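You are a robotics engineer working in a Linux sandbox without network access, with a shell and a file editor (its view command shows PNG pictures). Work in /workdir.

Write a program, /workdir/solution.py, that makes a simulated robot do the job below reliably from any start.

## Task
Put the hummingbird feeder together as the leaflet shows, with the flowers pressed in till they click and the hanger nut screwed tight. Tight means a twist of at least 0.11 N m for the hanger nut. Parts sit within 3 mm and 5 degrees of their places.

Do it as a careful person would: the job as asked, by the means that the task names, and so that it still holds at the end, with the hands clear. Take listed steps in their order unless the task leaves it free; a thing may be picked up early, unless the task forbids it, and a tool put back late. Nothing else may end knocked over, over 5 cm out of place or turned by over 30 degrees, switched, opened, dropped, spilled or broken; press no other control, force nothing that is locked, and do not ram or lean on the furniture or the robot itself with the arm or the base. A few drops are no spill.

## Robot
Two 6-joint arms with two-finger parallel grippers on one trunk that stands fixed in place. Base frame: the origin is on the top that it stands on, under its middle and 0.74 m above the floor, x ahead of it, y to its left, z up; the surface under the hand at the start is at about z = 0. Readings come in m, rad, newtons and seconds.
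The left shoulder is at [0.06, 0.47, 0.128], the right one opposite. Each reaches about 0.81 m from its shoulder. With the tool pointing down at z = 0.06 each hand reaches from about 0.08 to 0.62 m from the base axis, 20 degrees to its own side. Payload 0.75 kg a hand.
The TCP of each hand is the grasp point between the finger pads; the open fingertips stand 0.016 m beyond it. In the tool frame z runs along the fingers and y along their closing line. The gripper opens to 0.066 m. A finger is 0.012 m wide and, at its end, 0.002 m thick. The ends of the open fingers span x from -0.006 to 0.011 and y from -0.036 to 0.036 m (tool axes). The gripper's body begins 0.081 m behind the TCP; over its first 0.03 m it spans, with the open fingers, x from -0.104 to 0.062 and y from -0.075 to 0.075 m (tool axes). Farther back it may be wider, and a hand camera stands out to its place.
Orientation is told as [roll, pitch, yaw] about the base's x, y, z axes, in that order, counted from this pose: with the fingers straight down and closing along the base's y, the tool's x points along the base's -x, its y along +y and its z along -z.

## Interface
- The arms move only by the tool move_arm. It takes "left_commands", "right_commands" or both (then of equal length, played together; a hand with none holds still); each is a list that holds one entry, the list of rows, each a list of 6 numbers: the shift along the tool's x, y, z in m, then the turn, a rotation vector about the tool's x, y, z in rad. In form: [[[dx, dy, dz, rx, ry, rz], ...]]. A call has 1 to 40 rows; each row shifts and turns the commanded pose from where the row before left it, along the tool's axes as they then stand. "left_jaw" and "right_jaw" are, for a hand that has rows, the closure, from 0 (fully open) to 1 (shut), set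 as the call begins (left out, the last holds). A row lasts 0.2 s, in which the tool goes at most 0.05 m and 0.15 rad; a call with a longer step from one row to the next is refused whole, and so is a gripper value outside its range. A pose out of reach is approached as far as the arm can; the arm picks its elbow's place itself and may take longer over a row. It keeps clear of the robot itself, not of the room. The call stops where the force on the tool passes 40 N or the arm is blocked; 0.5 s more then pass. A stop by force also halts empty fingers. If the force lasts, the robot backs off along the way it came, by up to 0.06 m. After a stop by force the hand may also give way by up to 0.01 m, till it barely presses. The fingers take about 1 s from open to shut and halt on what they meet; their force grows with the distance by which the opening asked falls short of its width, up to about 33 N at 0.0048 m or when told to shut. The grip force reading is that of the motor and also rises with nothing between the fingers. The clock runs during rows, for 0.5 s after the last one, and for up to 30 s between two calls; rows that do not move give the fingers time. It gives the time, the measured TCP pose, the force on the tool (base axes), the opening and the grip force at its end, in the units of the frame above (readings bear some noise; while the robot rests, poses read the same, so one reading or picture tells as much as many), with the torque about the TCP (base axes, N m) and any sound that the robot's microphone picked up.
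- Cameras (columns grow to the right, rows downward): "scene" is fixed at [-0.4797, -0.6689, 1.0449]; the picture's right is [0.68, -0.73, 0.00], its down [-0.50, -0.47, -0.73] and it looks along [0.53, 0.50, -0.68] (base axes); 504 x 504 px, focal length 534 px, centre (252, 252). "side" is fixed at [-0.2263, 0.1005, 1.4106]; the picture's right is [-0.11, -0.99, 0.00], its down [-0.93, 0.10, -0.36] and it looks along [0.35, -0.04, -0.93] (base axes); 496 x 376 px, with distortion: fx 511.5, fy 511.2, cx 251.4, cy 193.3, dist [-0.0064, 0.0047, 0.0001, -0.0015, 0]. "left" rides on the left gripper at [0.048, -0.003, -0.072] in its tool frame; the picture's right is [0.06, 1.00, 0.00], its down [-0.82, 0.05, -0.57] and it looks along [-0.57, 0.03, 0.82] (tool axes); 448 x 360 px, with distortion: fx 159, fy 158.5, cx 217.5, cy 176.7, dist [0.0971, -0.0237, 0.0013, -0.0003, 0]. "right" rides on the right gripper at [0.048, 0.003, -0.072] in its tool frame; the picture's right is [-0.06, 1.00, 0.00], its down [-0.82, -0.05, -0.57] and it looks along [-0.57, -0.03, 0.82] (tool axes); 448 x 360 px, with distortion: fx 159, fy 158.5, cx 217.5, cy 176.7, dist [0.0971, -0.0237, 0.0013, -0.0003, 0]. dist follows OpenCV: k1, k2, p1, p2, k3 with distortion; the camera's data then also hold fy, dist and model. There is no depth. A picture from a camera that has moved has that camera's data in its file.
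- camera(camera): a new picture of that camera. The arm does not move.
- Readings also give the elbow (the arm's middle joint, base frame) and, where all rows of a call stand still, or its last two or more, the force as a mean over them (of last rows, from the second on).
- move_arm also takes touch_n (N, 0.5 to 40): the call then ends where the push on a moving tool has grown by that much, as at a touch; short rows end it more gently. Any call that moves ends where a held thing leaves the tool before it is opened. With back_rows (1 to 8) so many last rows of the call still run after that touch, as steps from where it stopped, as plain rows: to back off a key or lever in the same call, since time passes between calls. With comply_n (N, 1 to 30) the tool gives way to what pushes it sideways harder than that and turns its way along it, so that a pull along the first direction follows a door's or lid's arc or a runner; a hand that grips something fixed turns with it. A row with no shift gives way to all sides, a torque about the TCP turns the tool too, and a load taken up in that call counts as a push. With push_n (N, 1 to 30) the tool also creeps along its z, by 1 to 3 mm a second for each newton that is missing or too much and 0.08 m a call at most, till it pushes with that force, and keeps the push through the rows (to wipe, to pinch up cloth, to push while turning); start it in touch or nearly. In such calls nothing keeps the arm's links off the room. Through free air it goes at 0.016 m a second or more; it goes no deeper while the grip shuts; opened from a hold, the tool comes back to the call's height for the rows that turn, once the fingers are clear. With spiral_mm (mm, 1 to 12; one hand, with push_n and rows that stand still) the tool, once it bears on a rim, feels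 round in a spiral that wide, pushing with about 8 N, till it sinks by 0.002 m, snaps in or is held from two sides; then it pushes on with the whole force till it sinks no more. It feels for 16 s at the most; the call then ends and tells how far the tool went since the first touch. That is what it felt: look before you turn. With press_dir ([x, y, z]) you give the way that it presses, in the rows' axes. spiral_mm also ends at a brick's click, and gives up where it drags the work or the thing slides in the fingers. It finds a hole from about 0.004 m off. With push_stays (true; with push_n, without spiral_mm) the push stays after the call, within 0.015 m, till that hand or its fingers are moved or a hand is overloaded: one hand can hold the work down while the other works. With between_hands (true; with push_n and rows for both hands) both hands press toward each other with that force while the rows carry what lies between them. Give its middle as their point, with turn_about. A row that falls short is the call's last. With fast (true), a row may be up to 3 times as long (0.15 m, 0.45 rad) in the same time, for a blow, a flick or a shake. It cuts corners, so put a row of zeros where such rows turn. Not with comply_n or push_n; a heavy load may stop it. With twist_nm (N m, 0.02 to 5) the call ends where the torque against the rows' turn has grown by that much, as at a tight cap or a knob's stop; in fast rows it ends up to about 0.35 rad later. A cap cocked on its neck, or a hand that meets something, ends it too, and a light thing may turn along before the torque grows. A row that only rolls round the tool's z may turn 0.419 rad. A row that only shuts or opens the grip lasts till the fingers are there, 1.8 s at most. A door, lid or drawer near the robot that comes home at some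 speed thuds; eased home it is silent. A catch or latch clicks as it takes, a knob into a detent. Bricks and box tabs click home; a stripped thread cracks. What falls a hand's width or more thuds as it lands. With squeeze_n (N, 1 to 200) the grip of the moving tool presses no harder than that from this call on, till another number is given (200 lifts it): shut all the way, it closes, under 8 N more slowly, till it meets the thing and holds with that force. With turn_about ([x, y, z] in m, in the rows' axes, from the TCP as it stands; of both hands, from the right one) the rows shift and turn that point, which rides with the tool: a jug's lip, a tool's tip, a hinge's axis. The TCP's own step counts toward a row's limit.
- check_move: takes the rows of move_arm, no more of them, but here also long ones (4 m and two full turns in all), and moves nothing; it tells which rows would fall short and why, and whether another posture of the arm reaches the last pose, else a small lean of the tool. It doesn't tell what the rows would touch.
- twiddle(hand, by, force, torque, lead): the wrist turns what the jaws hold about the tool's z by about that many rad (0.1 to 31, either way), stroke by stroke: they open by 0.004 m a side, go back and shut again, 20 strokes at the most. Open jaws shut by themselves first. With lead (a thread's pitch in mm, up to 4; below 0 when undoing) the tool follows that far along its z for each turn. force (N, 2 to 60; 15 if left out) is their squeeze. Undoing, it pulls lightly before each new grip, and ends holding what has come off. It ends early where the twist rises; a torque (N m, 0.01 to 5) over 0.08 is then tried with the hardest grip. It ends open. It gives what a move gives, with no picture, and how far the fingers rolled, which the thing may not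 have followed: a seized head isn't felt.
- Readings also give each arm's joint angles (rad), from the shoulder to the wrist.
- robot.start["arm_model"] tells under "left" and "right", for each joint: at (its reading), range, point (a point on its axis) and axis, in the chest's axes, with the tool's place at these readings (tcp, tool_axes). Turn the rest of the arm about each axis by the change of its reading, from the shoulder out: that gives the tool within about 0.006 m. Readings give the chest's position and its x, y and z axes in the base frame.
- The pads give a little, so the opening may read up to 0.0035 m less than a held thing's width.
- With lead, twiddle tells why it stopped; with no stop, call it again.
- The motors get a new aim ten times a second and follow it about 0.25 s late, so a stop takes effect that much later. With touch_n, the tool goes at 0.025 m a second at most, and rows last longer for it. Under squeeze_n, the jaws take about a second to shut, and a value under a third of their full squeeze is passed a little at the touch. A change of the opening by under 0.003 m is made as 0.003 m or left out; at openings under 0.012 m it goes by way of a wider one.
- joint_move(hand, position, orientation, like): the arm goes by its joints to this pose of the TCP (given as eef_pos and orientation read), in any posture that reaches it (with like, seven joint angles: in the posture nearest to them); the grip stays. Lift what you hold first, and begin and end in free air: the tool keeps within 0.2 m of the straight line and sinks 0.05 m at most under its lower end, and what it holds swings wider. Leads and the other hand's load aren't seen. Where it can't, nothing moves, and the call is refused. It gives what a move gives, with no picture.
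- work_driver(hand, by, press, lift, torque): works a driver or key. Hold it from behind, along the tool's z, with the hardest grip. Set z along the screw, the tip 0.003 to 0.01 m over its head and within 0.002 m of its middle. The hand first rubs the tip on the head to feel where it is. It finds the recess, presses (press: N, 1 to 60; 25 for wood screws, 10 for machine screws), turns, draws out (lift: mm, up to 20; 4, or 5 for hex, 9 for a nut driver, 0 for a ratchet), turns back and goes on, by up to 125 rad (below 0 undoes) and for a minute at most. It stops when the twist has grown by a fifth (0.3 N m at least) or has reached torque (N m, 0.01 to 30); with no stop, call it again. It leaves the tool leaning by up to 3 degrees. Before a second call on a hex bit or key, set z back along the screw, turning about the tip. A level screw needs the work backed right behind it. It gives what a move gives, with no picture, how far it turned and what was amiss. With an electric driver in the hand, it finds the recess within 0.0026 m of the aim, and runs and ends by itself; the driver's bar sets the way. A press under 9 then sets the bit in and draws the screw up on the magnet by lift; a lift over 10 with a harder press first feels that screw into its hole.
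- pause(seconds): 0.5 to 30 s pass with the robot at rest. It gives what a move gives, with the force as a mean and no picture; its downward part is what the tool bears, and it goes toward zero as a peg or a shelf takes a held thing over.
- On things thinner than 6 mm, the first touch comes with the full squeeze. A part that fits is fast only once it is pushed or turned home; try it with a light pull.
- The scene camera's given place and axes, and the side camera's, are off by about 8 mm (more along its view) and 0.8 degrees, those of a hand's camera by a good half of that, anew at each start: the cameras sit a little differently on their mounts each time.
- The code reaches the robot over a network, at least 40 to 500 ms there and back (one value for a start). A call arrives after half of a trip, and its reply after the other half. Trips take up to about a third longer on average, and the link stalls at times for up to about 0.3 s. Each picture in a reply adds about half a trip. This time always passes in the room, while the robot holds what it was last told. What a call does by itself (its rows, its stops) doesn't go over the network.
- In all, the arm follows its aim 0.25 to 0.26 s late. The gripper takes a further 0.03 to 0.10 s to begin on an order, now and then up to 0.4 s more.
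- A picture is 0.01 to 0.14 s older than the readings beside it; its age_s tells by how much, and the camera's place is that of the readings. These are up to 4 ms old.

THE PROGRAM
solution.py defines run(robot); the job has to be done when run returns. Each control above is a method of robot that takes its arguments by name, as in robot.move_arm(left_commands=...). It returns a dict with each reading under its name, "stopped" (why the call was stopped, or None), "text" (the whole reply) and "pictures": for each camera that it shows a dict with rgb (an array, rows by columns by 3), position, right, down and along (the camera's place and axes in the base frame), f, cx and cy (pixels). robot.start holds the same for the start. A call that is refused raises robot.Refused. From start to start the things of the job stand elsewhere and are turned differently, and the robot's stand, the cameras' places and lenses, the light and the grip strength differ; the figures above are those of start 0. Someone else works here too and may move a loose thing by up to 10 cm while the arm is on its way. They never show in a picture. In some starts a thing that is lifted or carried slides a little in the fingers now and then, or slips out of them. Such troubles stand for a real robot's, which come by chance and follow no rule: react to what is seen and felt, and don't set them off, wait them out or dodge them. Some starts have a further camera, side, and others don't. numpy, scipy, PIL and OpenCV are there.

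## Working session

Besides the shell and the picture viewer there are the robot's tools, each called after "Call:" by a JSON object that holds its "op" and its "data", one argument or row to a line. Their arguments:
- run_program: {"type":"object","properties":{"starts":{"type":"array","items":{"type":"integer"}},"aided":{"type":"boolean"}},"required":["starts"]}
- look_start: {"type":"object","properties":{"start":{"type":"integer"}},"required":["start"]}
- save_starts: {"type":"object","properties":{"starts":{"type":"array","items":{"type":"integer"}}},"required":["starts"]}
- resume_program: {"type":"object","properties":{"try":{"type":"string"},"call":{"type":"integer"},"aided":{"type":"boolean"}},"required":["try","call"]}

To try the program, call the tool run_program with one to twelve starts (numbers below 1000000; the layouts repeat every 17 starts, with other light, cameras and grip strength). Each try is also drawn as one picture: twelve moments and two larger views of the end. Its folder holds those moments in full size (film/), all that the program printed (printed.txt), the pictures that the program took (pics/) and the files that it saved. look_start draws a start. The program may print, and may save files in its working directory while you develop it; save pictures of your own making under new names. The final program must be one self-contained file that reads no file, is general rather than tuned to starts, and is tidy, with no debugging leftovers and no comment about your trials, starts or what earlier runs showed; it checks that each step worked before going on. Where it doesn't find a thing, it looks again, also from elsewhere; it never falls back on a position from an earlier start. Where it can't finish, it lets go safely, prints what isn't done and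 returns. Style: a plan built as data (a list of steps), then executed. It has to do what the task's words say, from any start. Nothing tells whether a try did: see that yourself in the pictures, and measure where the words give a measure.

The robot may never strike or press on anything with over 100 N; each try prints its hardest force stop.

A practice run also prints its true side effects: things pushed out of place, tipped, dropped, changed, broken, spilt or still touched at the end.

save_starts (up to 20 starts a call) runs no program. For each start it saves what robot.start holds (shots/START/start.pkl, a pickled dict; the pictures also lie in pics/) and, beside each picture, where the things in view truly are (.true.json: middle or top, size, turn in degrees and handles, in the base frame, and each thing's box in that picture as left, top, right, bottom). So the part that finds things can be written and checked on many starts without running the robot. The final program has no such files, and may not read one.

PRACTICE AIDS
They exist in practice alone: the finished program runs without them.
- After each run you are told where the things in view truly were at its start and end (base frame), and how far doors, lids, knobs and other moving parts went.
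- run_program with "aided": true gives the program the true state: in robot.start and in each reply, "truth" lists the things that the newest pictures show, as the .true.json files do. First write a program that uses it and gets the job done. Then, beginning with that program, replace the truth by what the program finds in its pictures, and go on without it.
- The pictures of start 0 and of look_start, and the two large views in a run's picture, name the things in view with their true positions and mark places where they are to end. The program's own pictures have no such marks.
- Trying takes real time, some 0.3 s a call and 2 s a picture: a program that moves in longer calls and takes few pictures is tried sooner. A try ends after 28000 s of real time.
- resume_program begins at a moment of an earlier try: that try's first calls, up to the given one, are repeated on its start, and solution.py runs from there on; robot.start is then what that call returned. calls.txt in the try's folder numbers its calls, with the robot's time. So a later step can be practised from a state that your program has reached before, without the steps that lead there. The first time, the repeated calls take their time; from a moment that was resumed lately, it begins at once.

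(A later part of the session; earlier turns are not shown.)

Call:
{"op": "run_program", "data": {
  "starts": [1,5,6,7,8,9,10,11,12,13,14,15],
  "aided": true
}}

```text
start 1: the program ran to its end; ended at 1516 s after 1086 calls; force stops 6, the hardest at 58 N; side effects: none; picture: runs/027_start1/film.png
truly, at the start (base frame, m): feeder basin middle [0.355, -0.141, 0.097], turned -90.0 degrees; feeder cover middle [0.373, 0.092, 0.014], turned -126.0 degrees; nectar tube middle [0.183, 0.058, 0.043], turned -111.0 degrees; tube stopper middle [0.205, 0.238, 0.009], turned -110.0 degrees; rain shade middle [0.524, -0.349, 0.021], turned -91.0 degrees; ant moat middle [0.361, -0.496, 0.011], turned 85.0 degrees; feeding flower middle [0.172, -0.094, 0.013], turned 96.0 degrees; feeding flower middle [0.42, -0.521, 0.013], turned 0.0 degrees; feeding flower middle [0.465, -0.476, 0.013], turned 167.0 degrees; feeding flower middle [0.478, -0.231, 0.013], turned 109.0 degrees; feeding flower middle [0.345, -0.298, 0.013], turned -17.0 degrees; hanger nut middle [0.076, -0.239, 0.014], turned -168.0 degrees; flower rack middle [0.248, -0.341, 0.011], turned -89.0 degrees; leaflet middle [0.657, 0.032, 0.133], turned -91.0 degrees
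truly, at the end (base frame, m): feeder basin middle [0.266, -0.027, 0.097], turned 171.0 degrees; feeder cover middle [0.266, -0.027, 0.033], turned 100.0 degrees; nectar tube middle [0.265, -0.027, 0.074], turned -18.0 degrees; tube stopper middle [0.266, -0.027, 0.118], turned -116.0 degrees; rain shade middle [0.267, -0.027, 0.14], turned 143.0 degrees; ant moat middle [0.267, -0.027, 0.171], turned -32.0 degrees; feeding flower middle [0.219, -0.035, 0.033], turned -16.0 degrees; feeding flower middle [0.26, -0.074, 0.033], turned 48.0 degrees; feeding flower middle [0.243, 0.016, 0.033], turned 167.0 degrees; feeding flower middle [0.299, 0.008, 0.033], turned -15.0 degrees; feeding flower middle [0.309, -0.048, 0.033], turned -46.0 degrees; hanger nut middle [0.267, -0.027, 0.206], turned -118.0 degrees; flower rack middle [0.248, -0.341, 0.011], turned -89.0 degrees
#458 Setback: the tube doesn't go in
#753 Setback: the nut doesn't go in
#866 Setback: the nut doesn't go in
#974 Setback: the nut doesn't go in
#979 Setback: the right arm was stopped on its way
#984 Setback: the right arm was stopped on its way
#989 Setback: the right arm was stopped on its way
#993 Setback: the nut can't be got at
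#997 Setback: the right arm was stopped on its way
#1002 Setback: the right arm was stopped on its way
#1007 Setback: the right arm was stopped on its way
#1067 Setback: the nut isn't to be seen
#1085 Setback: the nut has no room for the fingers
Not done: screw the hanger nut tight

start 5: the program ran to its end; ended at 822 s after 483 calls; force stops 0; side effects: none; picture: runs/027_start5/film.png
truly, at the start (base frame, m): feeder basin middle [0.333, 0.029, 0.097], turned -98.0 degrees; feeder cover middle [0.197, 0.243, 0.014], turned 79.0 degrees; nectar tube middle [0.203, 0.453, 0.043], turned -178.0 degrees; tube stopper middle [0.345, 0.458, 0.009], turned -86.0 degrees; rain shade middle [0.496, -0.204, 0.021], turned 88.0 degrees; ant moat middle [0.343, -0.364, 0.011], turned -7.0 degrees; feeding flower middle [0.171, -0.364, 0.013], turned 55.0 degrees; feeding flower middle [0.183, -0.001, 0.013], turned 47.0 degrees; feeding flower middle [0.203, -0.225, 0.013], turned 35.0 degrees; feeding flower middle [0.193, -0.126, 0.013], turned 19.0 degrees; feeding flower middle [0.312, -0.218, 0.013], turned 41.0 degrees; hanger nut middle [0.247, -0.4, 0.014], turned 144.0 degrees; flower rack middle [0.26, -0.185, 0.011], turned -90.0 degrees; leaflet middle [0.619, 0.239, 0.133], turned -83.0 degrees
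truly, at the end (base frame, m): feeder basin middle [0.335, 0.072, 0.097], turned -26.0 degrees; feeder cover middle [0.333, 0.072, 0.033], turned -175.0 degrees; nectar tube middle [0.334, 0.072, 0.074], turned -75.0 degrees; tube stopper middle [0.334, 0.072, 0.118], turned 63.0 degrees; rain shade middle [0.334, 0.072, 0.14], turned 46.0 degrees; ant moat middle [0.334, 0.072, 0.171], turned 102.0 degrees; feeding flower middle [0.289, 0.053, 0.033], turned -157.0 degrees; feeding flower middle [0.337, 0.024, 0.033], turned -95.0 degrees; feeding flower middle [0.358, 0.113, 0.033], turned 61.0 degrees; feeding flower middle [0.302, 0.108, 0.033], turned 23.0 degrees; feeding flower middle [0.38, 0.061, 0.033], turned 36.0 degrees; hanger nut middle [0.247, -0.4, 0.014], turned 144.0 degrees
#450 Setback: the right hand met something
#456 Setback: the right hand met something
#462 Setback: the right hand met something
#468 Setback: the right hand met something
#474 Setback: the right hand met something
#480 Setback: the right hand met something
Not done: screw the hanger nut tight

start 6: the program ran to its end; ended at 971 s after 589 calls; force stops 0; side effects: none; picture: runs/027_start6/film.png
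truly, at the start (base frame, m): feeder basin middle [0.251, -0.03, 0.097], turned -87.0 degrees; feeder cover middle [0.215, 0.181, 0.014], turned -88.0 degrees; nectar tube middle [0.045, 0.14, 0.043], turned 150.0 degrees; tube stopper middle [0.129, 0.339, 0.009], turned -43.0 degrees; rain shade middle [0.439, -0.259, 0.021], turned -99.0 degrees; ant moat middle [0.407, -0.395, 0.011], turned 24.0 degrees; feeding flower middle [0.119, -0.065, 0.013], turned -6.0 degrees; feeding flower middle [0.301, -0.405, 0.013], turned -70.0 degrees; feeding flower middle [0.066, -0.206, 0.013], turned 16.0 degrees; feeding flower middle [0.071, -0.318, 0.013], turned -64.0 degrees; feeding flower middle [0.308, -0.48, 0.013], turned 123.0 degrees; hanger nut middle [0.001, -0.305, 0.014], turned -3.0 degrees; leaflet middle [0.496, 0.145, 0.133], turned -91.0 degrees; flower rack middle [0.16, -0.235, 0.011], turned -90.0 degrees
truly, at the end (base frame, m): feeder basin middle [0.253, -0.029, 0.097], turned -87.0 degrees; feeder cover middle [0.253, -0.028, 0.033], turned -82.0 degrees; nectar tube middle [0.045, 0.14, 0.043], turned 150.0 degrees; tube stopper middle [0.129, 0.339, 0.009], turned -43.0 degrees; rain shade middle [0.439, -0.259, 0.021], turned -99.0 degrees; ant moat middle [0.407, -0.395, 0.011], turned 24.0 degrees; feeding flower middle [0.261, 0.02, 0.033], turned 32.0 degrees; feeding flower middle [0.218, -0.061, 0.033], turned 91.0 degrees; feeding flower middle [0.274, -0.071, 0.033], turned -31.0 degrees; feeding flower middle [0.21, -0.005, 0.033], turned 10.0 degrees; feeding flower middle [0.3, -0.021, 0.033], turned 20.0 degrees; hanger nut middle [0.001, -0.305, 0.014], turned -3.0 degrees; flower rack middle [0.16, -0.235, 0.011], turned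 -90.0 degrees
#307 Setback: the tube can't be got at
#363 Setback: the tube can't be got at
#419 Setback: the tube can't be got at
#475 Setback: the tube can't be got at
#531 Setback: the tube can't be got at
#587 Setback: the tube can't be got at
Not done: put the tube into the collar; put the stopper into the tube; put the rain shade on; put the ant moat on; screw the hanger nut tight

start 7: the program ran to its end; ended at 1079 s after 724 calls; force stops 0; side effects: none; picture: runs/027_start7/film.png
truly, at the start (base frame, m): feeder basin middle [0.37, 0.02, 0.097], turned -95.0 degrees; feeder cover middle [0.439, 0.382, 0.014], turned -1.0 degrees; nectar tube middle [0.398, 0.229, 0.043], turned -170.0 degrees; tube stopper middle [0.269, 0.39, 0.009], turned -156.0 degrees; rain shade middle [0.457, -0.182, 0.021], turned 89.0 degrees; ant moat middle [0.275, -0.33, 0.011], turned 90.0 degrees; feeding flower middle [0.12, -0.224, 0.013], turned 36.0 degrees; feeding flower middle [0.269, -0.254, 0.013], turned -105.0 degrees; feeding flower middle [0.217, -0.392, 0.013], turned -69.0 degrees; feeding flower middle [0.207, -0.002, 0.013], turned -2.0 degrees; feeding flower middle [0.454, -0.316, 0.013], turned 66.0 degrees; hanger nut middle [0.346, -0.449, 0.014], turned -56.0 degrees; flower rack middle [0.202, -0.173, 0.011], turned -75.0 degrees; leaflet middle [0.644, 0.142, 0.133], turned -88.0 degrees
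truly, at the end (base frame, m): feeder basin middle [0.335, 0.083, 0.097], turned -165.0 degrees; feeder cover middle [0.337, 0.084, 0.032], turned -92.0 degrees; nectar tube middle [0.336, 0.084, 0.073], turned 171.0 degrees; tube stopper middle [0.336, 0.083, 0.117], turned 56.0 degrees; rain shade middle [0.336, 0.084, 0.139], turned 25.0 degrees; ant moat middle [0.336, 0.083, 0.171], turned -131.0 degrees; feeding flower middle [0.353, 0.129, 0.033], turned 180.0 degrees; feeding flower middle [0.299, 0.114, 0.033], turned 23.0 degrees; feeding flower middle [0.35, 0.038, 0.033], turned -110.0 degrees; feeding flower middle [0.384, 0.082, 0.033], turned -38.0 degrees; feeding flower middle [0.297, 0.057, 0.033], turned 165.0 degrees; hanger nut middle [0.336, 0.083, 0.2], turned -151.0 degrees
The feeder is put together.

start 8: the program ran to its end; ended at 1317 s after 804 calls; force stops 1, the hardest at 43 N; side effects: none; picture: runs/027_start8/film.png
truly, at the start (base frame, m): feeder basin middle [0.355, 0.059, 0.097], turned -90.0 degrees; feeder cover middle [0.251, 0.307, 0.014], turned -93.0 degrees; nectar tube middle [0.106, 0.314, 0.043], turned 65.0 degrees; tube stopper middle [0.448, 0.207, 0.009], turned -124.0 degrees; rain shade middle [0.512, -0.173, 0.021], turned -118.0 degrees; ant moat middle [0.473, -0.359, 0.011], turned 119.0 degrees; feeding flower middle [0.194, 0.053, 0.013], turned -4.0 degrees; feeding flower middle [0.481, 0.11, 0.013], turned 12.0 degrees; feeding flower middle [0.327, -0.165, 0.013], turned 76.0 degrees; feeding flower middle [0.219, -0.289, 0.013], turned 108.0 degrees; feeding flower middle [0.175, -0.175, 0.013], turned -100.0 degrees; hanger nut middle [0.303, -0.351, 0.014],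 turned -141.0 degrees; flower rack middle [0.207, -0.122, 0.011], turned -70.0 degrees; leaflet middle [0.64, 0.293, 0.133], turned -89.0 degrees
truly, at the end (base frame, m): feeder basin middle [0.371, 0.078, 0.097], turned -95.0 degrees; feeder cover middle [0.37, 0.078, 0.032], turned -93.0 degrees; nectar tube middle [0.37, 0.078, 0.073], turned 135.0 degrees; tube stopper middle [0.37, 0.079, 0.117], turned -86.0 degrees; rain shade middle [0.37, 0.079, 0.139], turned -114.0 degrees; ant moat middle [0.371, 0.079, 0.171], turned -107.0 degrees; feeding flower middle [0.33, 0.052, 0.033], turned 166.0 degrees; feeding flower middle [0.387, 0.123, 0.033], turned -3.0 degrees; feeding flower middle [0.333, 0.109, 0.033], turned -77.0 degrees; feeding flower middle [0.383, 0.032, 0.033], turned 57.0 degrees; feeding flower middle [0.418, 0.076, 0.033], turned -134.0 degrees; hanger nut middle [0.371, 0.079, 0.201], turned 104.0 degrees
#67 Setback: the left arm was stopped on its way
#83 Setback: the left arm was stopped on its way
#211 Setback: the right hand met something
#295 Setback: the flower wasn't gripped
#321 Setback: the flower wasn't gripped
#369 Setback: the flower can't be put in its place as it is held
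The feeder is put together.

start 9: the program ran to its end; ended at 1151 s after 722 calls; force stops 2, the hardest at 65 N; side effects: none; picture: runs/027_start9/film.png
truly, at the start (base frame, m): feeder basin middle [0.376, 0.133, 0.097], turned -90.0 degrees; feeder cover middle [0.228, 0.368, 0.014], turned 97.0 degrees; nectar tube middle [0.314, 0.544, 0.043], turned 180.0 degrees; tube stopper middle [0.363, 0.353, 0.009], turned -120.0 degrees; rain shade middle [0.53, -0.181, 0.021], turned -76.0 degrees; ant moat middle [0.507, -0.013, 0.011], turned -151.0 degrees; feeding flower middle [0.161, 0.04, 0.013], turned -85.0 degrees; feeding flower middle [0.261, -0.27, 0.013], turned -178.0 degrees; feeding flower middle [0.434, -0.028, 0.013], turned 174.0 degrees; feeding flower middle [0.153, -0.241, 0.013], turned 106.0 degrees; feeding flower middle [0.224, 0.093, 0.013], turned 57.0 degrees; hanger nut middle [0.429, -0.347, 0.014], turned -44.0 degrees; flower rack middle [0.227, -0.123, 0.011], turned -102.0 degrees; leaflet middle [0.657, 0.338, 0.133], turned -89.0 degrees
truly, at the end (base frame, m): feeder basin middle [0.18, -1.085, 0.132], turned -124.0 degrees; feeder cover middle [0.556, -0.728, 0.014], turned 170.0 degrees; nectar tube middle [0.314, 0.544, 0.043], turned 180.0 degrees; tube stopper middle [0.363, 0.353, 0.009], turned -120.0 degrees; rain shade middle [0.53, -0.181, 0.021], turned -76.0 degrees; ant moat middle [0.507, -0.013, 0.011], turned -151.0 degrees; feeding flower middle [0.471, 0.152, 0.009], turned -9.0 degrees; feeding flower middle [0.599, -0.75, 0.014], turned -134.0 degrees; feeding flower middle [0.535, -0.684, 0.014], turned 126.0 degrees; feeding flower middle [0.591, -0.694, 0.014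], turned 130.0 degrees; feeding flower middle [0.548, -0.775, 0.014], turned -88.0 degrees; hanger nut middle [0.429, -0.347, 0.014], turned -44.0 degrees
#409 Setback: the flower wasn't gripped
#469 Setback: the basin isn't to be seen
#532 Setback: the basin isn't to be seen
#595 Setback: the basin isn't to be seen
#658 Setback: the basin isn't to be seen
#721 Setback: the basin isn't to be seen
Not done: press in flower 5 of 5; put the tube into the collar; put the stopper into the tube; put the rain shade on; put the ant moat on; screw the hanger nut tight

start 10: the program ran to its end; ended at 996 s after 666 calls; force stops 0; side effects: none; picture: runs/027_start10/film.png
truly, at the start (base frame, m): feeder basin middle [0.351, 0.037, 0.097], turned -99.0 degrees; feeder cover middle [0.224, 0.286, 0.014], turned -3.0 degrees; nectar tube middle [0.475, 0.333, 0.043], turned 176.0 degrees; tube stopper middle [0.325, 0.453, 0.009], turned 12.0 degrees; rain shade middle [0.392, -0.18, 0.021], turned 95.0 degrees; ant moat middle [0.168, -0.344, 0.011], turned 53.0 degrees; feeding flower middle [0.177, 0.173, 0.013], turned 7.0 degrees; feeding flower middle [0.201, -0.414, 0.013], turned 99.0 degrees; feeding flower middle [0.209, -0.074, 0.013], turned -24.0 degrees; feeding flower middle [0.27, -0.421, 0.013], turned 92.0 degrees; feeding flower middle [0.511, -0.109, 0.013], turned -74.0 degrees; hanger nut middle [0.096, -0.282, 0.014], turned 108.0 degrees; flower rack middle [0.26, -0.185, 0.011], turned -90.0 degrees; leaflet middle [0.63, 0.159, 0.133], turned -92.0 degrees
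truly, at the end (base frame, m): feeder basin middle [0.345, 0.08, 0.097], turned 73.0 degrees; feeder cover middle [0.343, 0.078, 0.032], turned 145.0 degrees; nectar tube middle [0.343, 0.077, 0.073], turned 122.0 degrees; tube stopper middle [0.344, 0.078, 0.117], turned -143.0 degrees; rain shade middle [0.344, 0.078, 0.139], turned 27.0 degrees; ant moat middle [0.344, 0.078, 0.171], turned -120.0 degrees; feeding flower middle [0.316, 0.039, 0.033], turned -176.0 degrees; feeding flower middle [0.297, 0.092, 0.033], turned -138.0 degrees; feeding flower middle [0.342, 0.126, 0.033], turned 93.0 degrees; feeding flower middle [0.372, 0.04, 0.033], turned 102.0 degrees; feeding flower middle [0.389, 0.094, 0.033], turned 42.0 degrees; hanger nut middle [0.344, 0.079, 0.201], turned 69.0 degrees
#382 Setback: the shade slipped out of the fingers
The feeder is put together.

start 11: the program ran to its end; ended at 1259 s after 756 calls; force stops 1, the hardest at 44 N; side effects: none; picture: runs/027_start11/film.png
truly, at the start (base frame, m): feeder basin middle [0.38, 0.022, 0.097], turned -97.0 degrees; feeder cover middle [0.17, 0.227, 0.014], turned -75.0 degrees; nectar tube middle [0.37, 0.271, 0.043], turned 50.0 degrees; tube stopper middle [0.328, 0.41, 0.009], turned 77.0 degrees; rain shade middle [0.562, -0.252, 0.021], turned 12.0 degrees; ant moat middle [0.364, -0.324, 0.011], turned -164.0 degrees; feeding flower middle [0.225, 0.063, 0.013], turned -82.0 degrees; feeding flower middle [0.349, -0.201, 0.013], turned -49.0 degrees; feeding flower middle [0.187, -0.171, 0.013], turned 50.0 degrees; feeding flower middle [0.307, -0.451, 0.013], turned -21.0 degrees; feeding flower middle [0.17, -0.269, 0.009], turned -9.0 degrees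; hanger nut middle [0.067, -0.282, 0.014], turned -93.0 degrees; flower rack middle [0.253, -0.206, 0.011], turned -89.0 degrees; leaflet middle [0.624, 0.231, 0.133], turned -86.0 degrees
truly, at the end (base frame, m): feeder basin middle [0.369, 0.117, 0.097], turned 47.0 degrees; feeder cover middle [0.368, 0.116, 0.032], turned 116.0 degrees; nectar tube middle [0.368, 0.116, 0.073], turned 25.0 degrees; tube stopper middle [0.368, 0.115, 0.117], turned -72.0 degrees; rain shade middle [0.368, 0.116, 0.139], turned -39.0 degrees; ant moat middle [0.368, 0.116, 0.171], turned 11.0 degrees; feeding flower middle [0.325, 0.095, 0.033], turned 69.0 degrees; feeding flower middle [0.39, 0.158, 0.033], turned 98.0 degrees; feeding flower middle [0.415, 0.108, 0.033], turned 39.0 degrees; feeding flower middle [0.374, 0.069, 0.033], turned -144.0 degrees; feeding flower middle [0.335, 0.151, 0.033], turned -167.0 degrees; hanger nut middle [0.369, 0.116, 0.201], turned 2.0 degrees
#299 Setback: the flower can't be put in its place as it is held
#323 Setback: the flower can't be put in its place as it is held
The feeder is put together.

start 12: the program ran to its end; ended at 895 s after 663 calls; force stops 0; side effects: none; picture: runs/027_start12/film.png
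truly, at the start (base frame, m): feeder basin middle [0.4, 0.06, 0.097], turned -104.0 degrees; feeder cover middle [0.197, 0.31, 0.014], turned -155.0 degrees; nectar tube middle [0.224, 0.071, 0.043], turned 76.0 degrees; tube stopper middle [0.363, 0.341, 0.009], turned 127.0 degrees; rain shade middle [0.415, -0.204, 0.021], turned -41.0 degrees; ant moat middle [0.313, -0.451, 0.011], turned -22.0 degrees; feeding flower middle [0.244, 0.164, 0.013], turned -105.0 degrees; feeding flower middle [0.207, -0.016, 0.013], turned 67.0 degrees; feeding flower middle [0.241, -0.43, 0.013], turned -53.0 degrees; feeding flower middle [0.467, -0.358, 0.013], turned 51.0 degrees; feeding flower middle [0.325, -0.383, 0.013], turned -2.0 degrees; hanger nut middle [0.179, -0.204, 0.014], turned 167.0 degrees; flower rack middle [0.26, -0.185, 0.011], turned -90.0 degrees; leaflet middle [0.637, 0.261, 0.133], turned -89.0 degrees
truly, at the end (base frame, m): feeder basin middle [0.395, 0.06, 0.097], turned -136.0 degrees; feeder cover middle [0.396, 0.059, 0.033], turned -138.0 degrees; nectar tube middle [0.224, 0.071, 0.043], turned 76.0 degrees; tube stopper middle [0.363, 0.341, 0.009], turned 127.0 degrees; rain shade middle [0.415, -0.204, 0.021], turned -41.0 degrees; ant moat middle [0.313, -0.451, 0.011], turned -22.0 degrees; feeding flower middle [0.439, 0.079, 0.033], turned -109.0 degrees; feeding flower middle [0.349, 0.069, 0.033], turned -119.0 degrees; feeding flower middle [0.428, 0.024, 0.033], turned -82.0 degrees; feeding flower middle [0.372, 0.018, 0.033], turned 36.0 degrees; feeding flower middle [0.39, 0.107, 0.033], turned 179.0 degrees; hanger nut middle [0.179, -0.204, 0.014], turned 167.0 degrees
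#390 Setback: the tube can't be got at
#446 Setback: the tube can't be got at
#502 Setback: the tube can't be got at
#557 Setback: the tube can't be got at
#608 Setback: the tube can't be got at
#662 Setback: the tube can't be got at
Not done: put the tube into the collar; put the stopper into the tube; put the rain shade on; put the ant moat on; screw the hanger nut tight

start 13: the program ran to its end; ended at 1009 s after 674 calls; force stops 0; side effects: none; picture: runs/027_start13/film.png
truly, at the start (base frame, m): feeder basin middle [0.336, -0.05, 0.097], turned -88.0 degrees; feeder cover middle [0.241, 0.206, 0.014], turned -178.0 degrees; nectar tube middle [0.371, 0.099, 0.043], turned -129.0 degrees; tube stopper middle [0.328, 0.406, 0.009], turned -105.0 degrees; rain shade middle [0.375, -0.288, 0.021], turned -172.0 degrees; ant moat middle [0.2, -0.508, 0.011], turned 71.0 degrees; feeding flower middle [0.204, -0.391, 0.013], turned -120.0 degrees; feeding flower middle [0.175, 0.014, 0.013], turned -40.0 degrees; feeding flower middle [0.383, -0.463, 0.013], turned -60.0 degrees; feeding flower middle [0.118, -0.357, 0.013], turned 74.0 degrees; feeding flower middle [0.269, -0.45, 0.013], turned -23.0 degrees; hanger nut middle [0.196, -0.088, 0.014], turned 96.0 degrees; leaflet middle [0.56, 0.065, 0.133], turned -89.0 degrees; flower rack middle [0.21, -0.235, 0.011], turned -90.0 degrees
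truly, at the end (base frame, m): feeder basin middle [0.367, -0.098, 0.097], turned 55.0 degrees; feeder cover middle [0.366, -0.099, 0.032], turned 52.0 degrees; nectar tube middle [0.366, -0.099, 0.073], turned -177.0 degrees; tube stopper middle [0.367, -0.1, 0.117], turned -100.0 degrees; rain shade middle [0.367, -0.098, 0.139], turned 89.0 degrees; ant moat middle [0.366, -0.098, 0.171], turned -141.0 degrees; feeding flower middle [0.382, -0.054, 0.033], turned -26.0 degrees; feeding flower middle [0.379, -0.145, 0.033], turned -135.0 degrees; feeding flower middle [0.328, -0.069, 0.033], turned 28.0 degrees; feeding flower middle [0.414, -0.1, 0.033], turned -14.0 degrees; feeding flower middle [0.326, -0.126, 0.033], turned 143.0 degrees; hanger nut middle [0.366, -0.099, 0.2], turned -8.0 degrees; flower rack middle [0.21, -0.235, 0.011], turned -90.0 degrees
The feeder is put together.

start 14: the program ran to its end; ended at 1227 s after 714 calls; force stops 0; side effects: none; picture: runs/027_start14/film.png
truly, at the start (base frame, m): feeder basin middle [0.355, 0.059, 0.097], turned -90.0 degrees; feeder cover middle [0.249, 0.387, 0.014], turned -109.0 degrees; nectar tube middle [0.174, 0.105, 0.043], turned -93.0 degrees; tube stopper middle [0.175, 0.219, 0.009], turned -107.0 degrees; rain shade middle [0.414, -0.165, 0.021], turned -85.0 degrees; ant moat middle [0.443, -0.336, 0.011], turned 32.0 degrees; feeding flower middle [0.164, 0.038, 0.013], turned -19.0 degrees; feeding flower middle [0.483, -0.017, 0.013], turned -157.0 degrees; feeding flower middle [0.27, -0.357, 0.013], turned -131.0 degrees; feeding flower middle [0.367, -0.279, 0.013], turned 13.0 degrees; feeding flower middle [0.181, -0.026, 0.013], turned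 -131.0 degrees; hanger nut middle [0.049, -0.192, 0.014], turned -43.0 degrees; flower rack middle [0.26, -0.135, 0.011], turned -90.0 degrees; leaflet middle [0.601, 0.264, 0.133], turned -102.0 degrees
truly, at the end (base frame, m): feeder basin middle [0.352, 0.085, 0.097], turned 78.0 degrees; feeder cover middle [0.353, 0.084, 0.032], turned 78.0 degrees; nectar tube middle [0.353, 0.084, 0.073], turned 137.0 degrees; tube stopper middle [0.353, 0.084, 0.117], turned 45.0 degrees; rain shade middle [0.353, 0.084, 0.139], turned -161.0 degrees; ant moat middle [0.352, 0.085, 0.171], turned -171.0 degrees; feeding flower middle [0.348, 0.132, 0.033], turned 107.0 degrees; feeding flower middle [0.397, 0.104, 0.033], turned 24.0 degrees; feeding flower middle [0.306, 0.094, 0.033], turned 109.0 degrees; feeding flower middle [0.385, 0.049, 0.033], turned 60.0 degrees; feeding flower middle [0.329, 0.043, 0.033], turned 95.0 degrees; hanger nut middle [0.352, 0.084, 0.2], turned 13.0 degrees
Not seen in place: flower

start 15: the program ran to its end; ended at 1140 s after 762 calls; force stops 1, the hardest at 46 N; side effects: none; picture: runs/027_start15/film.png
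truly, at the start (base frame, m): feeder basin middle [0.34, 0.127, 0.097], turned -98.0 degrees; feeder cover middle [0.372, 0.387, 0.014], turned -44.0 degrees; nectar tube middle [0.224, 0.394, 0.043], turned 136.0 degrees; tube stopper middle [0.116, 0.258, 0.009], turned 10.0 degrees; rain shade middle [0.582, -0.097, 0.021], turned 82.0 degrees; ant moat middle [0.43, -0.242, 0.011], turned 21.0 degrees; feeding flower middle [0.185, 0.149, 0.013], turned -66.0 degrees; feeding flower middle [0.167, -0.121, 0.013], turned -60.0 degrees; feeding flower middle [0.508, 0.023, 0.013], turned 10.0 degrees; feeding flower middle [0.314, -0.203, 0.013], turned -151.0 degrees; feeding flower middle [0.338, -0.143, 0.013], turned -158.0 degrees; hanger nut middle [0.101, -0.157, 0.014], turned 104.0 degrees; flower rack middle [0.26, -0.085, 0.011], turned -90.0 degrees; leaflet middle [0.613, 0.328, 0.133], turned -89.0 degrees
truly, at the end (base frame, m): feeder basin middle [0.342, 0.125, 0.097], turned -33.0 degrees; feeder cover middle [0.34, 0.126, 0.032], turned 108.0 degrees; nectar tube middle [0.34, 0.126, 0.073], turned -80.0 degrees; tube stopper middle [0.341, 0.126, 0.117], turned 65.0 degrees; rain shade middle [0.341, 0.126, 0.139], turned 87.0 degrees; ant moat middle [0.34, 0.126, 0.171], turned 107.0 degrees; feeding flower middle [0.312, 0.165, 0.033], turned 169.0 degrees; feeding flower middle [0.386, 0.111, 0.033], turned -15.0 degrees; feeding flower middle [0.368, 0.165, 0.033], turned -92.0 degrees; feeding flower middle [0.295, 0.111, 0.033], turned 105.0 degrees; feeding flower middle [0.341, 0.078, 0.033], turned 7.0 degrees; hanger nut middle [0.341, 0.126, 0.2], turned -145.0 degrees
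#143 Setback: the flower can't be put in its place as it is held
Not seen in place: flower, flower
```

```bash
cd /workdir/runs; grep -v "  press" 027_start9/detail.txt | awk -F'[# ]' '$2>=330 && $2<=425' | cut -c1-250; grep -h SURVEY 027_start*/detail.txt | cut -c1-400
```

```text
#330   t=457.4 move_arm None ['stops so far: 1, the hardest at 49 N']
#331   t=459.0 move_arm None ['stops so far: 1, the hardest at 49 N']
#332   t=460.5 move_arm None ['stops so far: 1, the hardest at 49 N']
#332 ENTER flower rim 12.0: 3 pecks 1.0 0.9 -0.1 | -2.4 0.9 -6.4 | -2.6 1.1 -8.8
#333   t=462.1 move_arm None ['stops so far: 1, the hardest at 49 N']
#334   t=463.2 move_arm None ['stops so far: 1, the hardest at 49 N']
#335   t=464.4 move_arm None ['heard: snap', 'stops so far: 1, the hardest at 49 N']
#336   t=465.5 move_arm None ['stops so far: 1, the hardest at 49 N']
#337   t=466.6 move_arm None ['stops so far: 1, the hardest at 49 N']
#338   t=468.4 move_arm None ['stops so far: 1, the hardest at 49 N']
#339   t=469.1 move_arm None ['stops so far: 1, the hardest at 49 N']
#340 look right w37.5  MISS co,fl,fl,fl,fl 
#340 LEFT flower@cover p[ 14.8 -45.6   2.9] tilt 0.0 az 72 spin 27.1 sup None TRUE [391, 84, 33] foot 0.02 tilt 0
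#340 STEP press in flower 3 of 5 True t 469.1 real 186 cpu 6
#341   t=476.8 move_arm None ['stops so far: 1, the hardest at 49 N']
#342   t=480.4 move_arm None ['stops so far: 1, the hardest at 49 N']
#343   t=481.1 move_arm None ['stops so far: 1, the hardest at 49 N']
#344 look left w26.5 ba0.62 co0.68 sh0.88 mo0.76 fl0.91 fl0.96 fl0.92 MISS fl 
#344 APPROACH basin@table p[372.4 139.2  -0.2] tilt 0.0 az -53 spin 19.0 sup 0.62/0.58 TRUE [380, 130, 97] foot 0.0 tilt 0 left pitch -30 final Shift(by=array([0., 0., 0.]), spin=-1.2566370614359172) q [-0.81 -0.09  1.75 -0.05  0.96 -0.01]
#345   t=483.5 move_arm None ['stops so far: 1, the hardest at 49 N']
#346   t=484.2 move_arm None ['stops so far: 1, the hardest at 49 N']
#347   t=485.0 move_arm None ['stops so far: 1, the hardest at 49 N']
#348   t=486.5 move_arm None ['stops so far: 1, the hardest at 49 N']
#349   t=487.3 move_arm None ['stops so far: 1, the hardest at 49 N']
#350   t=488.0 move_arm None ['stops so far: 1, the hardest at 49 N']
#351   t=489.8 move_arm None ['stops so far: 1, the hardest at 49 N']
#352   t=491.7 move_arm None ['stops so far: 1, the hardest at 49 N']
#353   t=496.2 move_arm None ['stops so far: 1, the hardest at 49 N']
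#354   t=497.0 move_arm None ['stops so far: 1, the hardest at 49 N']
#355 look left w4.5 ba0.75 co0.85 sh0.77 mo0.77 fl0.92 fl1.00 fl0.87 MISS fl basin@left p[ 92.3  -0.7 173.9] tilt 0.4 az 9 spin -25.4 sup 0.75/0.52 TRUE [374, 131, 115] foot 0.017 tilt 0
#356   t=498.6 move_arm None ['stops so far: 1, the hardest at 49 N']
#357   t=499.4 move_arm None ['stops so far: 1, the hardest at 49 N']
#358   t=500.1 move_arm None ['stops so far: 1, the hardest at 49 N']
#359   t=501.9 move_arm None ['stops so far: 1, the hardest at 49 N']
#360   t=503.0 move_arm None ['stops so far: 1, the hardest at 49 N']
#361   t=504.8 move_arm None ['stops so far: 1, the hardest at 49 N']
#362   t=505.5 move_arm None ['stops so far: 1, the hardest at 49 N']
#363 look left w17.5 ba0.72 co0.84 sh0.87 mo0.78 fl0.94 fl0.98 fl0.97 MISS fl 
#363 PUT basin@table p[373.3 137.5   0. ] tilt 0.0 az 108 spin 16.3 sup 0.72/0.55 TRUE [375, 130, 97] foot 0.0 tilt 0
#364   t=512.6 move_arm None ['stops so far: 1, the hardest at 49 N']
#365   t=516.8 move_arm None ['stops so far: 1, the hardest at 49 N']
#366   t=517.5 move_arm None ['stops so far: 1, the hardest at 49 N']
#367 look right w47.5 fl1.00 MISS fl 
#367 APPROACH flower@table p[ 154.9 -238.7    0. ] tilt 0.9 az -2 spin 34.3 sup 1.00/1.00 TRUE [153, -241, 13] foot 0.0 tilt 0 right pitch 42 final True q [0.83 0.31 1.93 0.38 1.58 0.36]
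#368   t=519.5 move_arm None ['stops so far: 1, the hardest at 49 N']
#369   t=520.3 move_arm None ['stops so far: 1, the hardest at 49 N']
#370   t=521.0 move_arm None ['stops so far: 1, the hardest at 49 N']
#371   t=522.6 move_arm None ['stops so far: 1, the hardest at 49 N']
#372   t=524.5 move_arm None ['stops so far: 1, the hardest at 49 N']
#373   t=526.5 move_arm None ['stops so far: 1, the hardest at 49 N']
#374   t=527.2 move_arm None ['stops so far: 1, the hardest at 49 N']
#375 look right w25.4 fl0.92 MISS fl flower@right p[-11.8   0.5  26.2] tilt 0.3 az 173 spin 19.2 sup 0.92/0.87 TRUE [154, -239, 57] foot 0.045 tilt 0
#376   t=530.1 move_arm None ['stops so far: 1, the hardest at 49 N']
#377   t=532.7 move_arm None ['stops so far: 1, the hardest at 49 N']
#378   t=533.4 move_arm None ['stops so far: 1, the hardest at 49 N']
#379 look right w25.4 ba0.84 co0.75 fl0.94 fl0.94 fl0.94 fl0.83 MISS fl flower@right p[-11.7   0.5  26.9] tilt 0.6 az 15 spin 19.2 sup 0.83/0.96 TRUE [357, 78, 66] foot 0.053 tilt 1
#380   t=535.3 move_arm None ['stops so far: 1, the hardest at 49 N']
#381   t=536.1 move_arm None ['stops so far: 1, the hardest at 49 N']
#382 look right w25.4 ba0.78 co0.65 fl0.91 fl0.98 fl0.88 fl0.81 MISS fl flower@right p[-11.7   0.6  27.6] tilt 0.6 az 28 spin 19.1 sup 0.81/1.00 TRUE [386, 84, 55] foot 0.042 tilt 1
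#383   t=538.0 move_arm None ['stops so far: 1, the hardest at 49 N']
#384   t=538.7 move_arm None ['stops so far: 1, the hardest at 49 N']
#385   t=539.5 move_arm None ['stops so far: 1, the hardest at 49 N']
#386   t=540.2 move_arm None ['stops so far: 1, the hardest at 49 N']
#387   t=541.7 move_arm None ['stops so far: 1, the hardest at 49 N']
#388   t=543.5 move_arm None ['stops so far: 1, the hardest at 49 N']
#388 ENTER flower rim 12.0: 2 pecks -1.5 0.6 -6.7 | -0.4 1.6 -10.0
#389   t=544.6 move_arm None ['heard: snap', 'stops so far: 1, the hardest at 49 N']
#390   t=545.8 move_arm None ['stops so far: 1, the hardest at 49 N']
#391   t=546.9 move_arm None ['stops so far: 1, the hardest at 49 N']
#392   t=548.6 move_arm None ['stops so far: 1, the hardest at 49 N']
#393   t=549.4 move_arm None ['stops so far: 1, the hardest at 49 N']
#394 look right w37.3 ba0.76 co0.69 mo0.65 fl0.96 fl0.95 fl0.89 fl0.93 MISS fl 
#394 LEFT flower@cover p[47.9 -0.6  1.1] tilt 0.3 az -161 spin 12.4 sup 0.93/1.00 TRUE [386, 82, 33] foot 0.02 tilt 0
#394 STEP press in flower 4 of 5 True t 549.4 real 91 cpu 6
#395   t=554.7 move_arm None ['stops so far: 1, the hardest at 49 N']
#396   t=559.1 move_arm None ['stops so far: 1, the hardest at 49 N']
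#397   t=559.8 move_arm None ['stops so far: 1, the hardest at 49 N']
#398 look left w17.5 ba0.74 co0.57 sh0.77 mo0.75 fl0.82 fl0.61 fl0.90 fl0.89 MISS  
#399   t=574.7 move_arm None ['stops so far: 1, the hardest at 49 N']
#400   t=575.9 move_arm None ['stops so far: 1, the hardest at 49 N']
#401   t=576.6 move_arm None ['stops so far: 1, the hardest at 49 N']
#402 look left w47.5 ba0.84 co0.79 st0.81 fl0.89 fl0.99 fl0.94 fl0.86 MISS  
#402 APPROACH flower@table p[387.7 202.7  34.5] tilt 62.2 az -82 spin -25.3 sup 0.86/1.00 TRUE [393, 185, 39] foot 0.017 tilt 62 left pitch 22 final False q [-0.51  0.14  1.91 -0.51  0.86 -1.89]
#403   t=579.2 move_arm None ['stops so far: 1, the hardest at 49 N']
#404   t=580.7 move_arm None ['stops so far: 1, the hardest at 49 N']
#405   t=582.7 move_arm stopped in row 5 (left hand): the force on the tool passed its limit at 65 N (the readings are from after the stop); the commanded pose is now the measured one ['heard: thud, thud', 'stops so far: 2, the hardest at 65 N', 'sto
#406   t=584.0 move_arm None ['heard: thud, thud', 'stops so far: 2, the hardest at 65 N']
#407   t=585.8 move_arm None ['stops so far: 2, the hardest at 65 N']
#408   t=586.5 move_arm None ['stops so far: 2, the hardest at 65 N']
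#409 look left w37.5 st1.00 fl0.75 MISS ba,co,fl,fl,fl,fl 
#409 SETBACK the flower wasn't gripped ['plant', 'bring', 'grip']
#410   t=588.0 joint_move None ['stops so far: 2, the hardest at 65 N']
#411   t=589.4 move_arm None ['stops so far: 2, the hardest at 65 N']
#412   t=590.1 move_arm None ['stops so far: 2, the hardest at 65 N']
#413 look left w37.5 st0.92 mo0.87 fl0.62 MISS ba,co,fl,fl,fl,fl 
#414   t=592.8 move_arm None ['stops so far: 2, the hardest at 65 N']
#415   t=594.9 move_arm None ['stops so far: 2, the hardest at 65 N']
#416   t=595.6 move_arm None ['stops so far: 2, the hardest at 65 N']
#417 look left w37.5 mo0.64 fl0.71 MISS ba,co,fl,fl,fl,fl 
#418   t=597.9 move_arm None ['stops so far: 2, the hardest at 65 N']
#419   t=598.6 move_arm None ['stops so far: 2, the hardest at 65 N']
#420 look left w37.5 st0.90 mo0.70 MISS ba,co,fl,fl,fl,fl 
#421   t=603.6 move_arm None ['stops so far: 2, the hardest at 65 N']
#422   t=604.4 move_arm None ['stops so far: 2, the hardest at 65 N']
#423 look left w37.5 st0.85 mo0.76 MISS ba,co,fl,fl,fl,fl 
#424   t=611.4 move_arm None ['stops so far: 2, the hardest at 65 N']
#425   t=612.1 move_arm None ['stops so far: 2, the hardest at 65 N']
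#56 SURVEY basin [8.4 2.8 0.3] tilt 0/0 n28; cover [ 5.8  2.8 -0.7] tilt 0/0 n22; shade [12.   3.8 -0.9] tilt 0/0 n10; stopper [ 3.7  1.5 -0.4] tilt 0/0 n14; moat [13.2  1.6 -0. ] tilt 0/0 n6; tube [ 5.3  1.  -0.3] tilt 0/0 n20; nut [18.3  8.6 -1.2] tilt 93/90 n4; flower [11.2  1.1 -0. ] tilt 179/180 n9; flower [ 7.8  0.1 -0.6] tilt 0/0 n9; flower [14.1  1.4 -0.7] tilt 0/0 n4; flower [11.5  4.4 -0
#56 SURVEY basin [-2.9  4.4  0.3] tilt 0/0 n28; cover [-5.8  2.6 -0.5] tilt 0/0 n18; shade [ 0.3  3.8 -0.9] tilt 0/0 n17; stopper [-7.1  4.6 -0.5] tilt 0/0 n7; moat [ 1.9 -0.1 -0.1] tilt 0/0 n11; tube [-3.6  6.  -0.4] tilt 0/0 n6; nut [ 1.2 -0.3  0.9] tilt 89/90 n6; flower [-1.3  2.2 -0.7] tilt 0/0 n13; flower [-5.2  1.2 -0.7] tilt 1/0 n6; flower [ 2.9  1.1 -0.7] tilt 0/0 n6; flower [ 2.3  0.3 -0.
#56 SURVEY basin [ 5.5 -7.6  0.2] tilt 0/0 n28; cover [ 9.6 -2.3 -0.6] tilt 0/0 n14; shade [ -0.6 -13.7  -1. ] tilt 0/0 n13; stopper [14.5 -5.2 -0.5] tilt 0/0 n7; moat [-2.2 -8.6 -0. ] tilt 0/0 n13; tube [11.  -7.6 -0.2] tilt 0/0 n11; nut [-0.9 -1.   0.3] tilt 89/90 n2; flower [ 5.8 -5.  -0.6] tilt 1/0 n13; flower [ 1.  -8.4 -0.7] tilt 1/0 n13; flower [ 0.1 -4.5 -0.6] tilt 0/0 n10; flower [-5.1 -8
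#56 SURVEY basin [-3.3 -8.7  0.2] tilt 0/0 n24; cover [ 2.8 -3.3 -0.7] tilt 0/0 n15; shade [-10.7 -10.1  -0.9] tilt 0/0 n19; stopper [ 4.4 -7.5 -0.4] tilt 0/0 n9; moat [-15.7  -8.4  -0. ] tilt 0/0 n6; tube [-3.9 -5.5 -0. ] tilt 0/0 n22; nut [ -4.  -18.1   0.4] tilt 86/90 n9; flower [-1.1 -5.2 -0.7] tilt 0/0 n16; flower [-14.4  -8.4  -0.7] tilt 0/0 n7; flower [-5.6 -5.  -0.8] tilt 0/0 n14; flower [
#56 SURVEY basin [ 27.1 -47.4   0.3] tilt 0/0 n28; cover [ 2.3 -1.7 -0.7] tilt 0/0 n20; shade [-2.8 -4.5 -1. ] tilt 0/0 n15; stopper [ 4.9 -1.9 -0.5] tilt 0/0 n8; moat [-5.3 -2.5  0. ] tilt 0/0 n7; tube [ 1.5 -4.1 -0.2] tilt 0/0 n12; nut [-0.6 -0.9 -0.9] tilt 91/90 n13; flower [-4.2 -2.7 -0.7] tilt 0/0 n9; flower [-0.2 -1.7 -0.7] tilt 0/0 n13; flower [-4.7 -3.5 -0.7] tilt 0/0 n6; flower [-4.8 -2. 
#56 SURVEY basin [-1.9  2.1  0.3] tilt 0/0 n28; cover [-1.9  1.9 -0.6] tilt 0/0 n13; shade [-1.7  0.8 -0.9] tilt 0/0 n18; stopper [-2.7  1.1 -0.4] tilt 0/0 n14; moat [-1.1  0.6  0. ] tilt 0/0 n8; tube [-1.1  1.  -0.2] tilt 0/0 n18; nut [438.4 178.4   4.5] tilt 1/90 n3; flower [-1.4  0.9 -0.8] tilt 1/0 n15; flower [-0.5  0.8 -0.7] tilt 0/0 n11; flower [-0.5  1.  -0.7] tilt 1/0 n11; flower [-1.6  0.
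#56 SURVEY basin [3.9 2.4 0.2] tilt 0/0 n28; cover [ 4.8  2.  -0.6] tilt 0/0 n11; shade [ 5.5 -0.4 -1. ] tilt 0/0 n16; stopper [ 2.9  0.9 -0.4] tilt 0/0 n6; moat [ 2.4 -0.8  0. ] tilt 0/0 n1; tube [ 3.3  2.5 -0.3] tilt 0/0 n7; nut [ 14.1 -11.5  -0.3] tilt 91/90 n6; flower [ 3.1  0.8 -0.7] tilt 1/0 n11; flower [ 4.5  0.  -0.7] tilt 1/0 n13; flower [4.2 0.5 0.4] tilt 179/180 n13; flower [ 3.6  0.5 -
#56 SURVEY basin [-2.5  3.2  0.1] tilt 0/0 n30; cover [-3.3  1.8 -0.6] tilt 0/0 n19; shade [-2.3  1.9 -1. ] tilt 0/0 n15; stopper [-3.1  8.2  3. ] tilt 167/0 n9; moat [ 0.5  0.2 -1.5] tilt 166/0 n7; tube [-5.   3.4 -0.5] tilt 0/0 n7; nut [-0.1  1.4  0.6] tilt 88/90 n9; flower [-2.1  1.  -0.7] tilt 0/0 n9; flower [-1.6  1.4 -0.7] tilt 0/0 n13; flower [-2.4  1.5 -0.6] tilt 0/0 n14; flower [-2.8  1.4
#56 SURVEY basin [0.8 1.5 0.2] tilt 0/0 n28; cover [ 0.8  0.3 -0.6] tilt 0/0 n19; shade [ 0.3 -0.6 -0.9] tilt 0/0 n13; stopper [ 0.5  1.5 -0.4] tilt 0/0 n8; moat [ 0.2 -0.5 -0. ] tilt 0/0 n9; tube [ 0.   1.  -0.3] tilt 0/0 n10; nut [-1.1  1.7  0.1] tilt 89/90 n2; flower [-0.3 -0.4 -0.7] tilt 0/0 n9; flower [-0.1  0.8 -0.6] tilt 0/0 n10; flower [-1.   0.8 -0.7] tilt 0/0 n4; flower [-0.5 -0.9 -0.7] 
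#56 SURVEY basin [-2.3 -4.4  0.3] tilt 0/0 n28; cover [ 4.2 -5.7 -0.5] tilt 0/0 n12; shade [-5. -7. -1.] tilt 0/0 n15; stopper [ 4.  -2.2 -0.5] tilt 0/0 n11; moat [-7.9 -5.  -0.1] tilt 0/0 n13; tube [ 1.9 -5.4 -0.4] tilt 0/0 n10; nut [-9.3 -6.   0.2] tilt 90/90 n6; flower [-2.8 -2.6 -0.6] tilt 0/0 n14; flower [-6.2 -4.5 -0.7] tilt 0/0 n17; flower [-8.9 -4.  -0.7] tilt 0/0 n10; flower [-7.2 -2.1 -0
#56 SURVEY basin [-7.5  1.8  0.1] tilt 0/0 n28; cover [-8.   1.1 -0.6] tilt 0/0 n20; shade [-6.2  0.8 -1. ] tilt 0/0 n15; stopper [-6.6  0.9 -0.4] tilt 0/0 n11; moat [-6.9  0.8  0. ] tilt 0/0 n6; tube [-8.8  0.4 -0.3] tilt 0/0 n6; nut [-6.3  0.4  0.6] tilt 88/90 n13; flower [-5.9 -0.4 -0.7] tilt 0/0 n9; flower [-5.9  0.7 -0.7] tilt 0/0 n13; flower [-7.2  0.  -0.7] tilt 0/0 n10; flower [-0.4 -6.9  
#56 SURVEY basin [-3.4  6.   0.3] tilt 0/0 n22; cover [-6.1  4.9 -0.6] tilt 0/0 n13; shade [ 0.2  5.4 -1. ] tilt 0/0 n13; stopper [-4.9  6.5 -0.4] tilt 0/0 n9; moat [-2.2  6.3 -0.1] tilt 0/0 n15; tube [-7.6  8.  -0.4] tilt 0/0 n9; nut [1.1 3.3 0.1] tilt 90/90 n9; flower [ 0.5  2.6 -0.7] tilt 0/0 n15; flower [-1.2  5.3 -0.7] tilt 0/0 n11 MISS; flower [-3.5  3.6 -0.6] tilt 1/0 n12; flower [-3.2  2.4
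```

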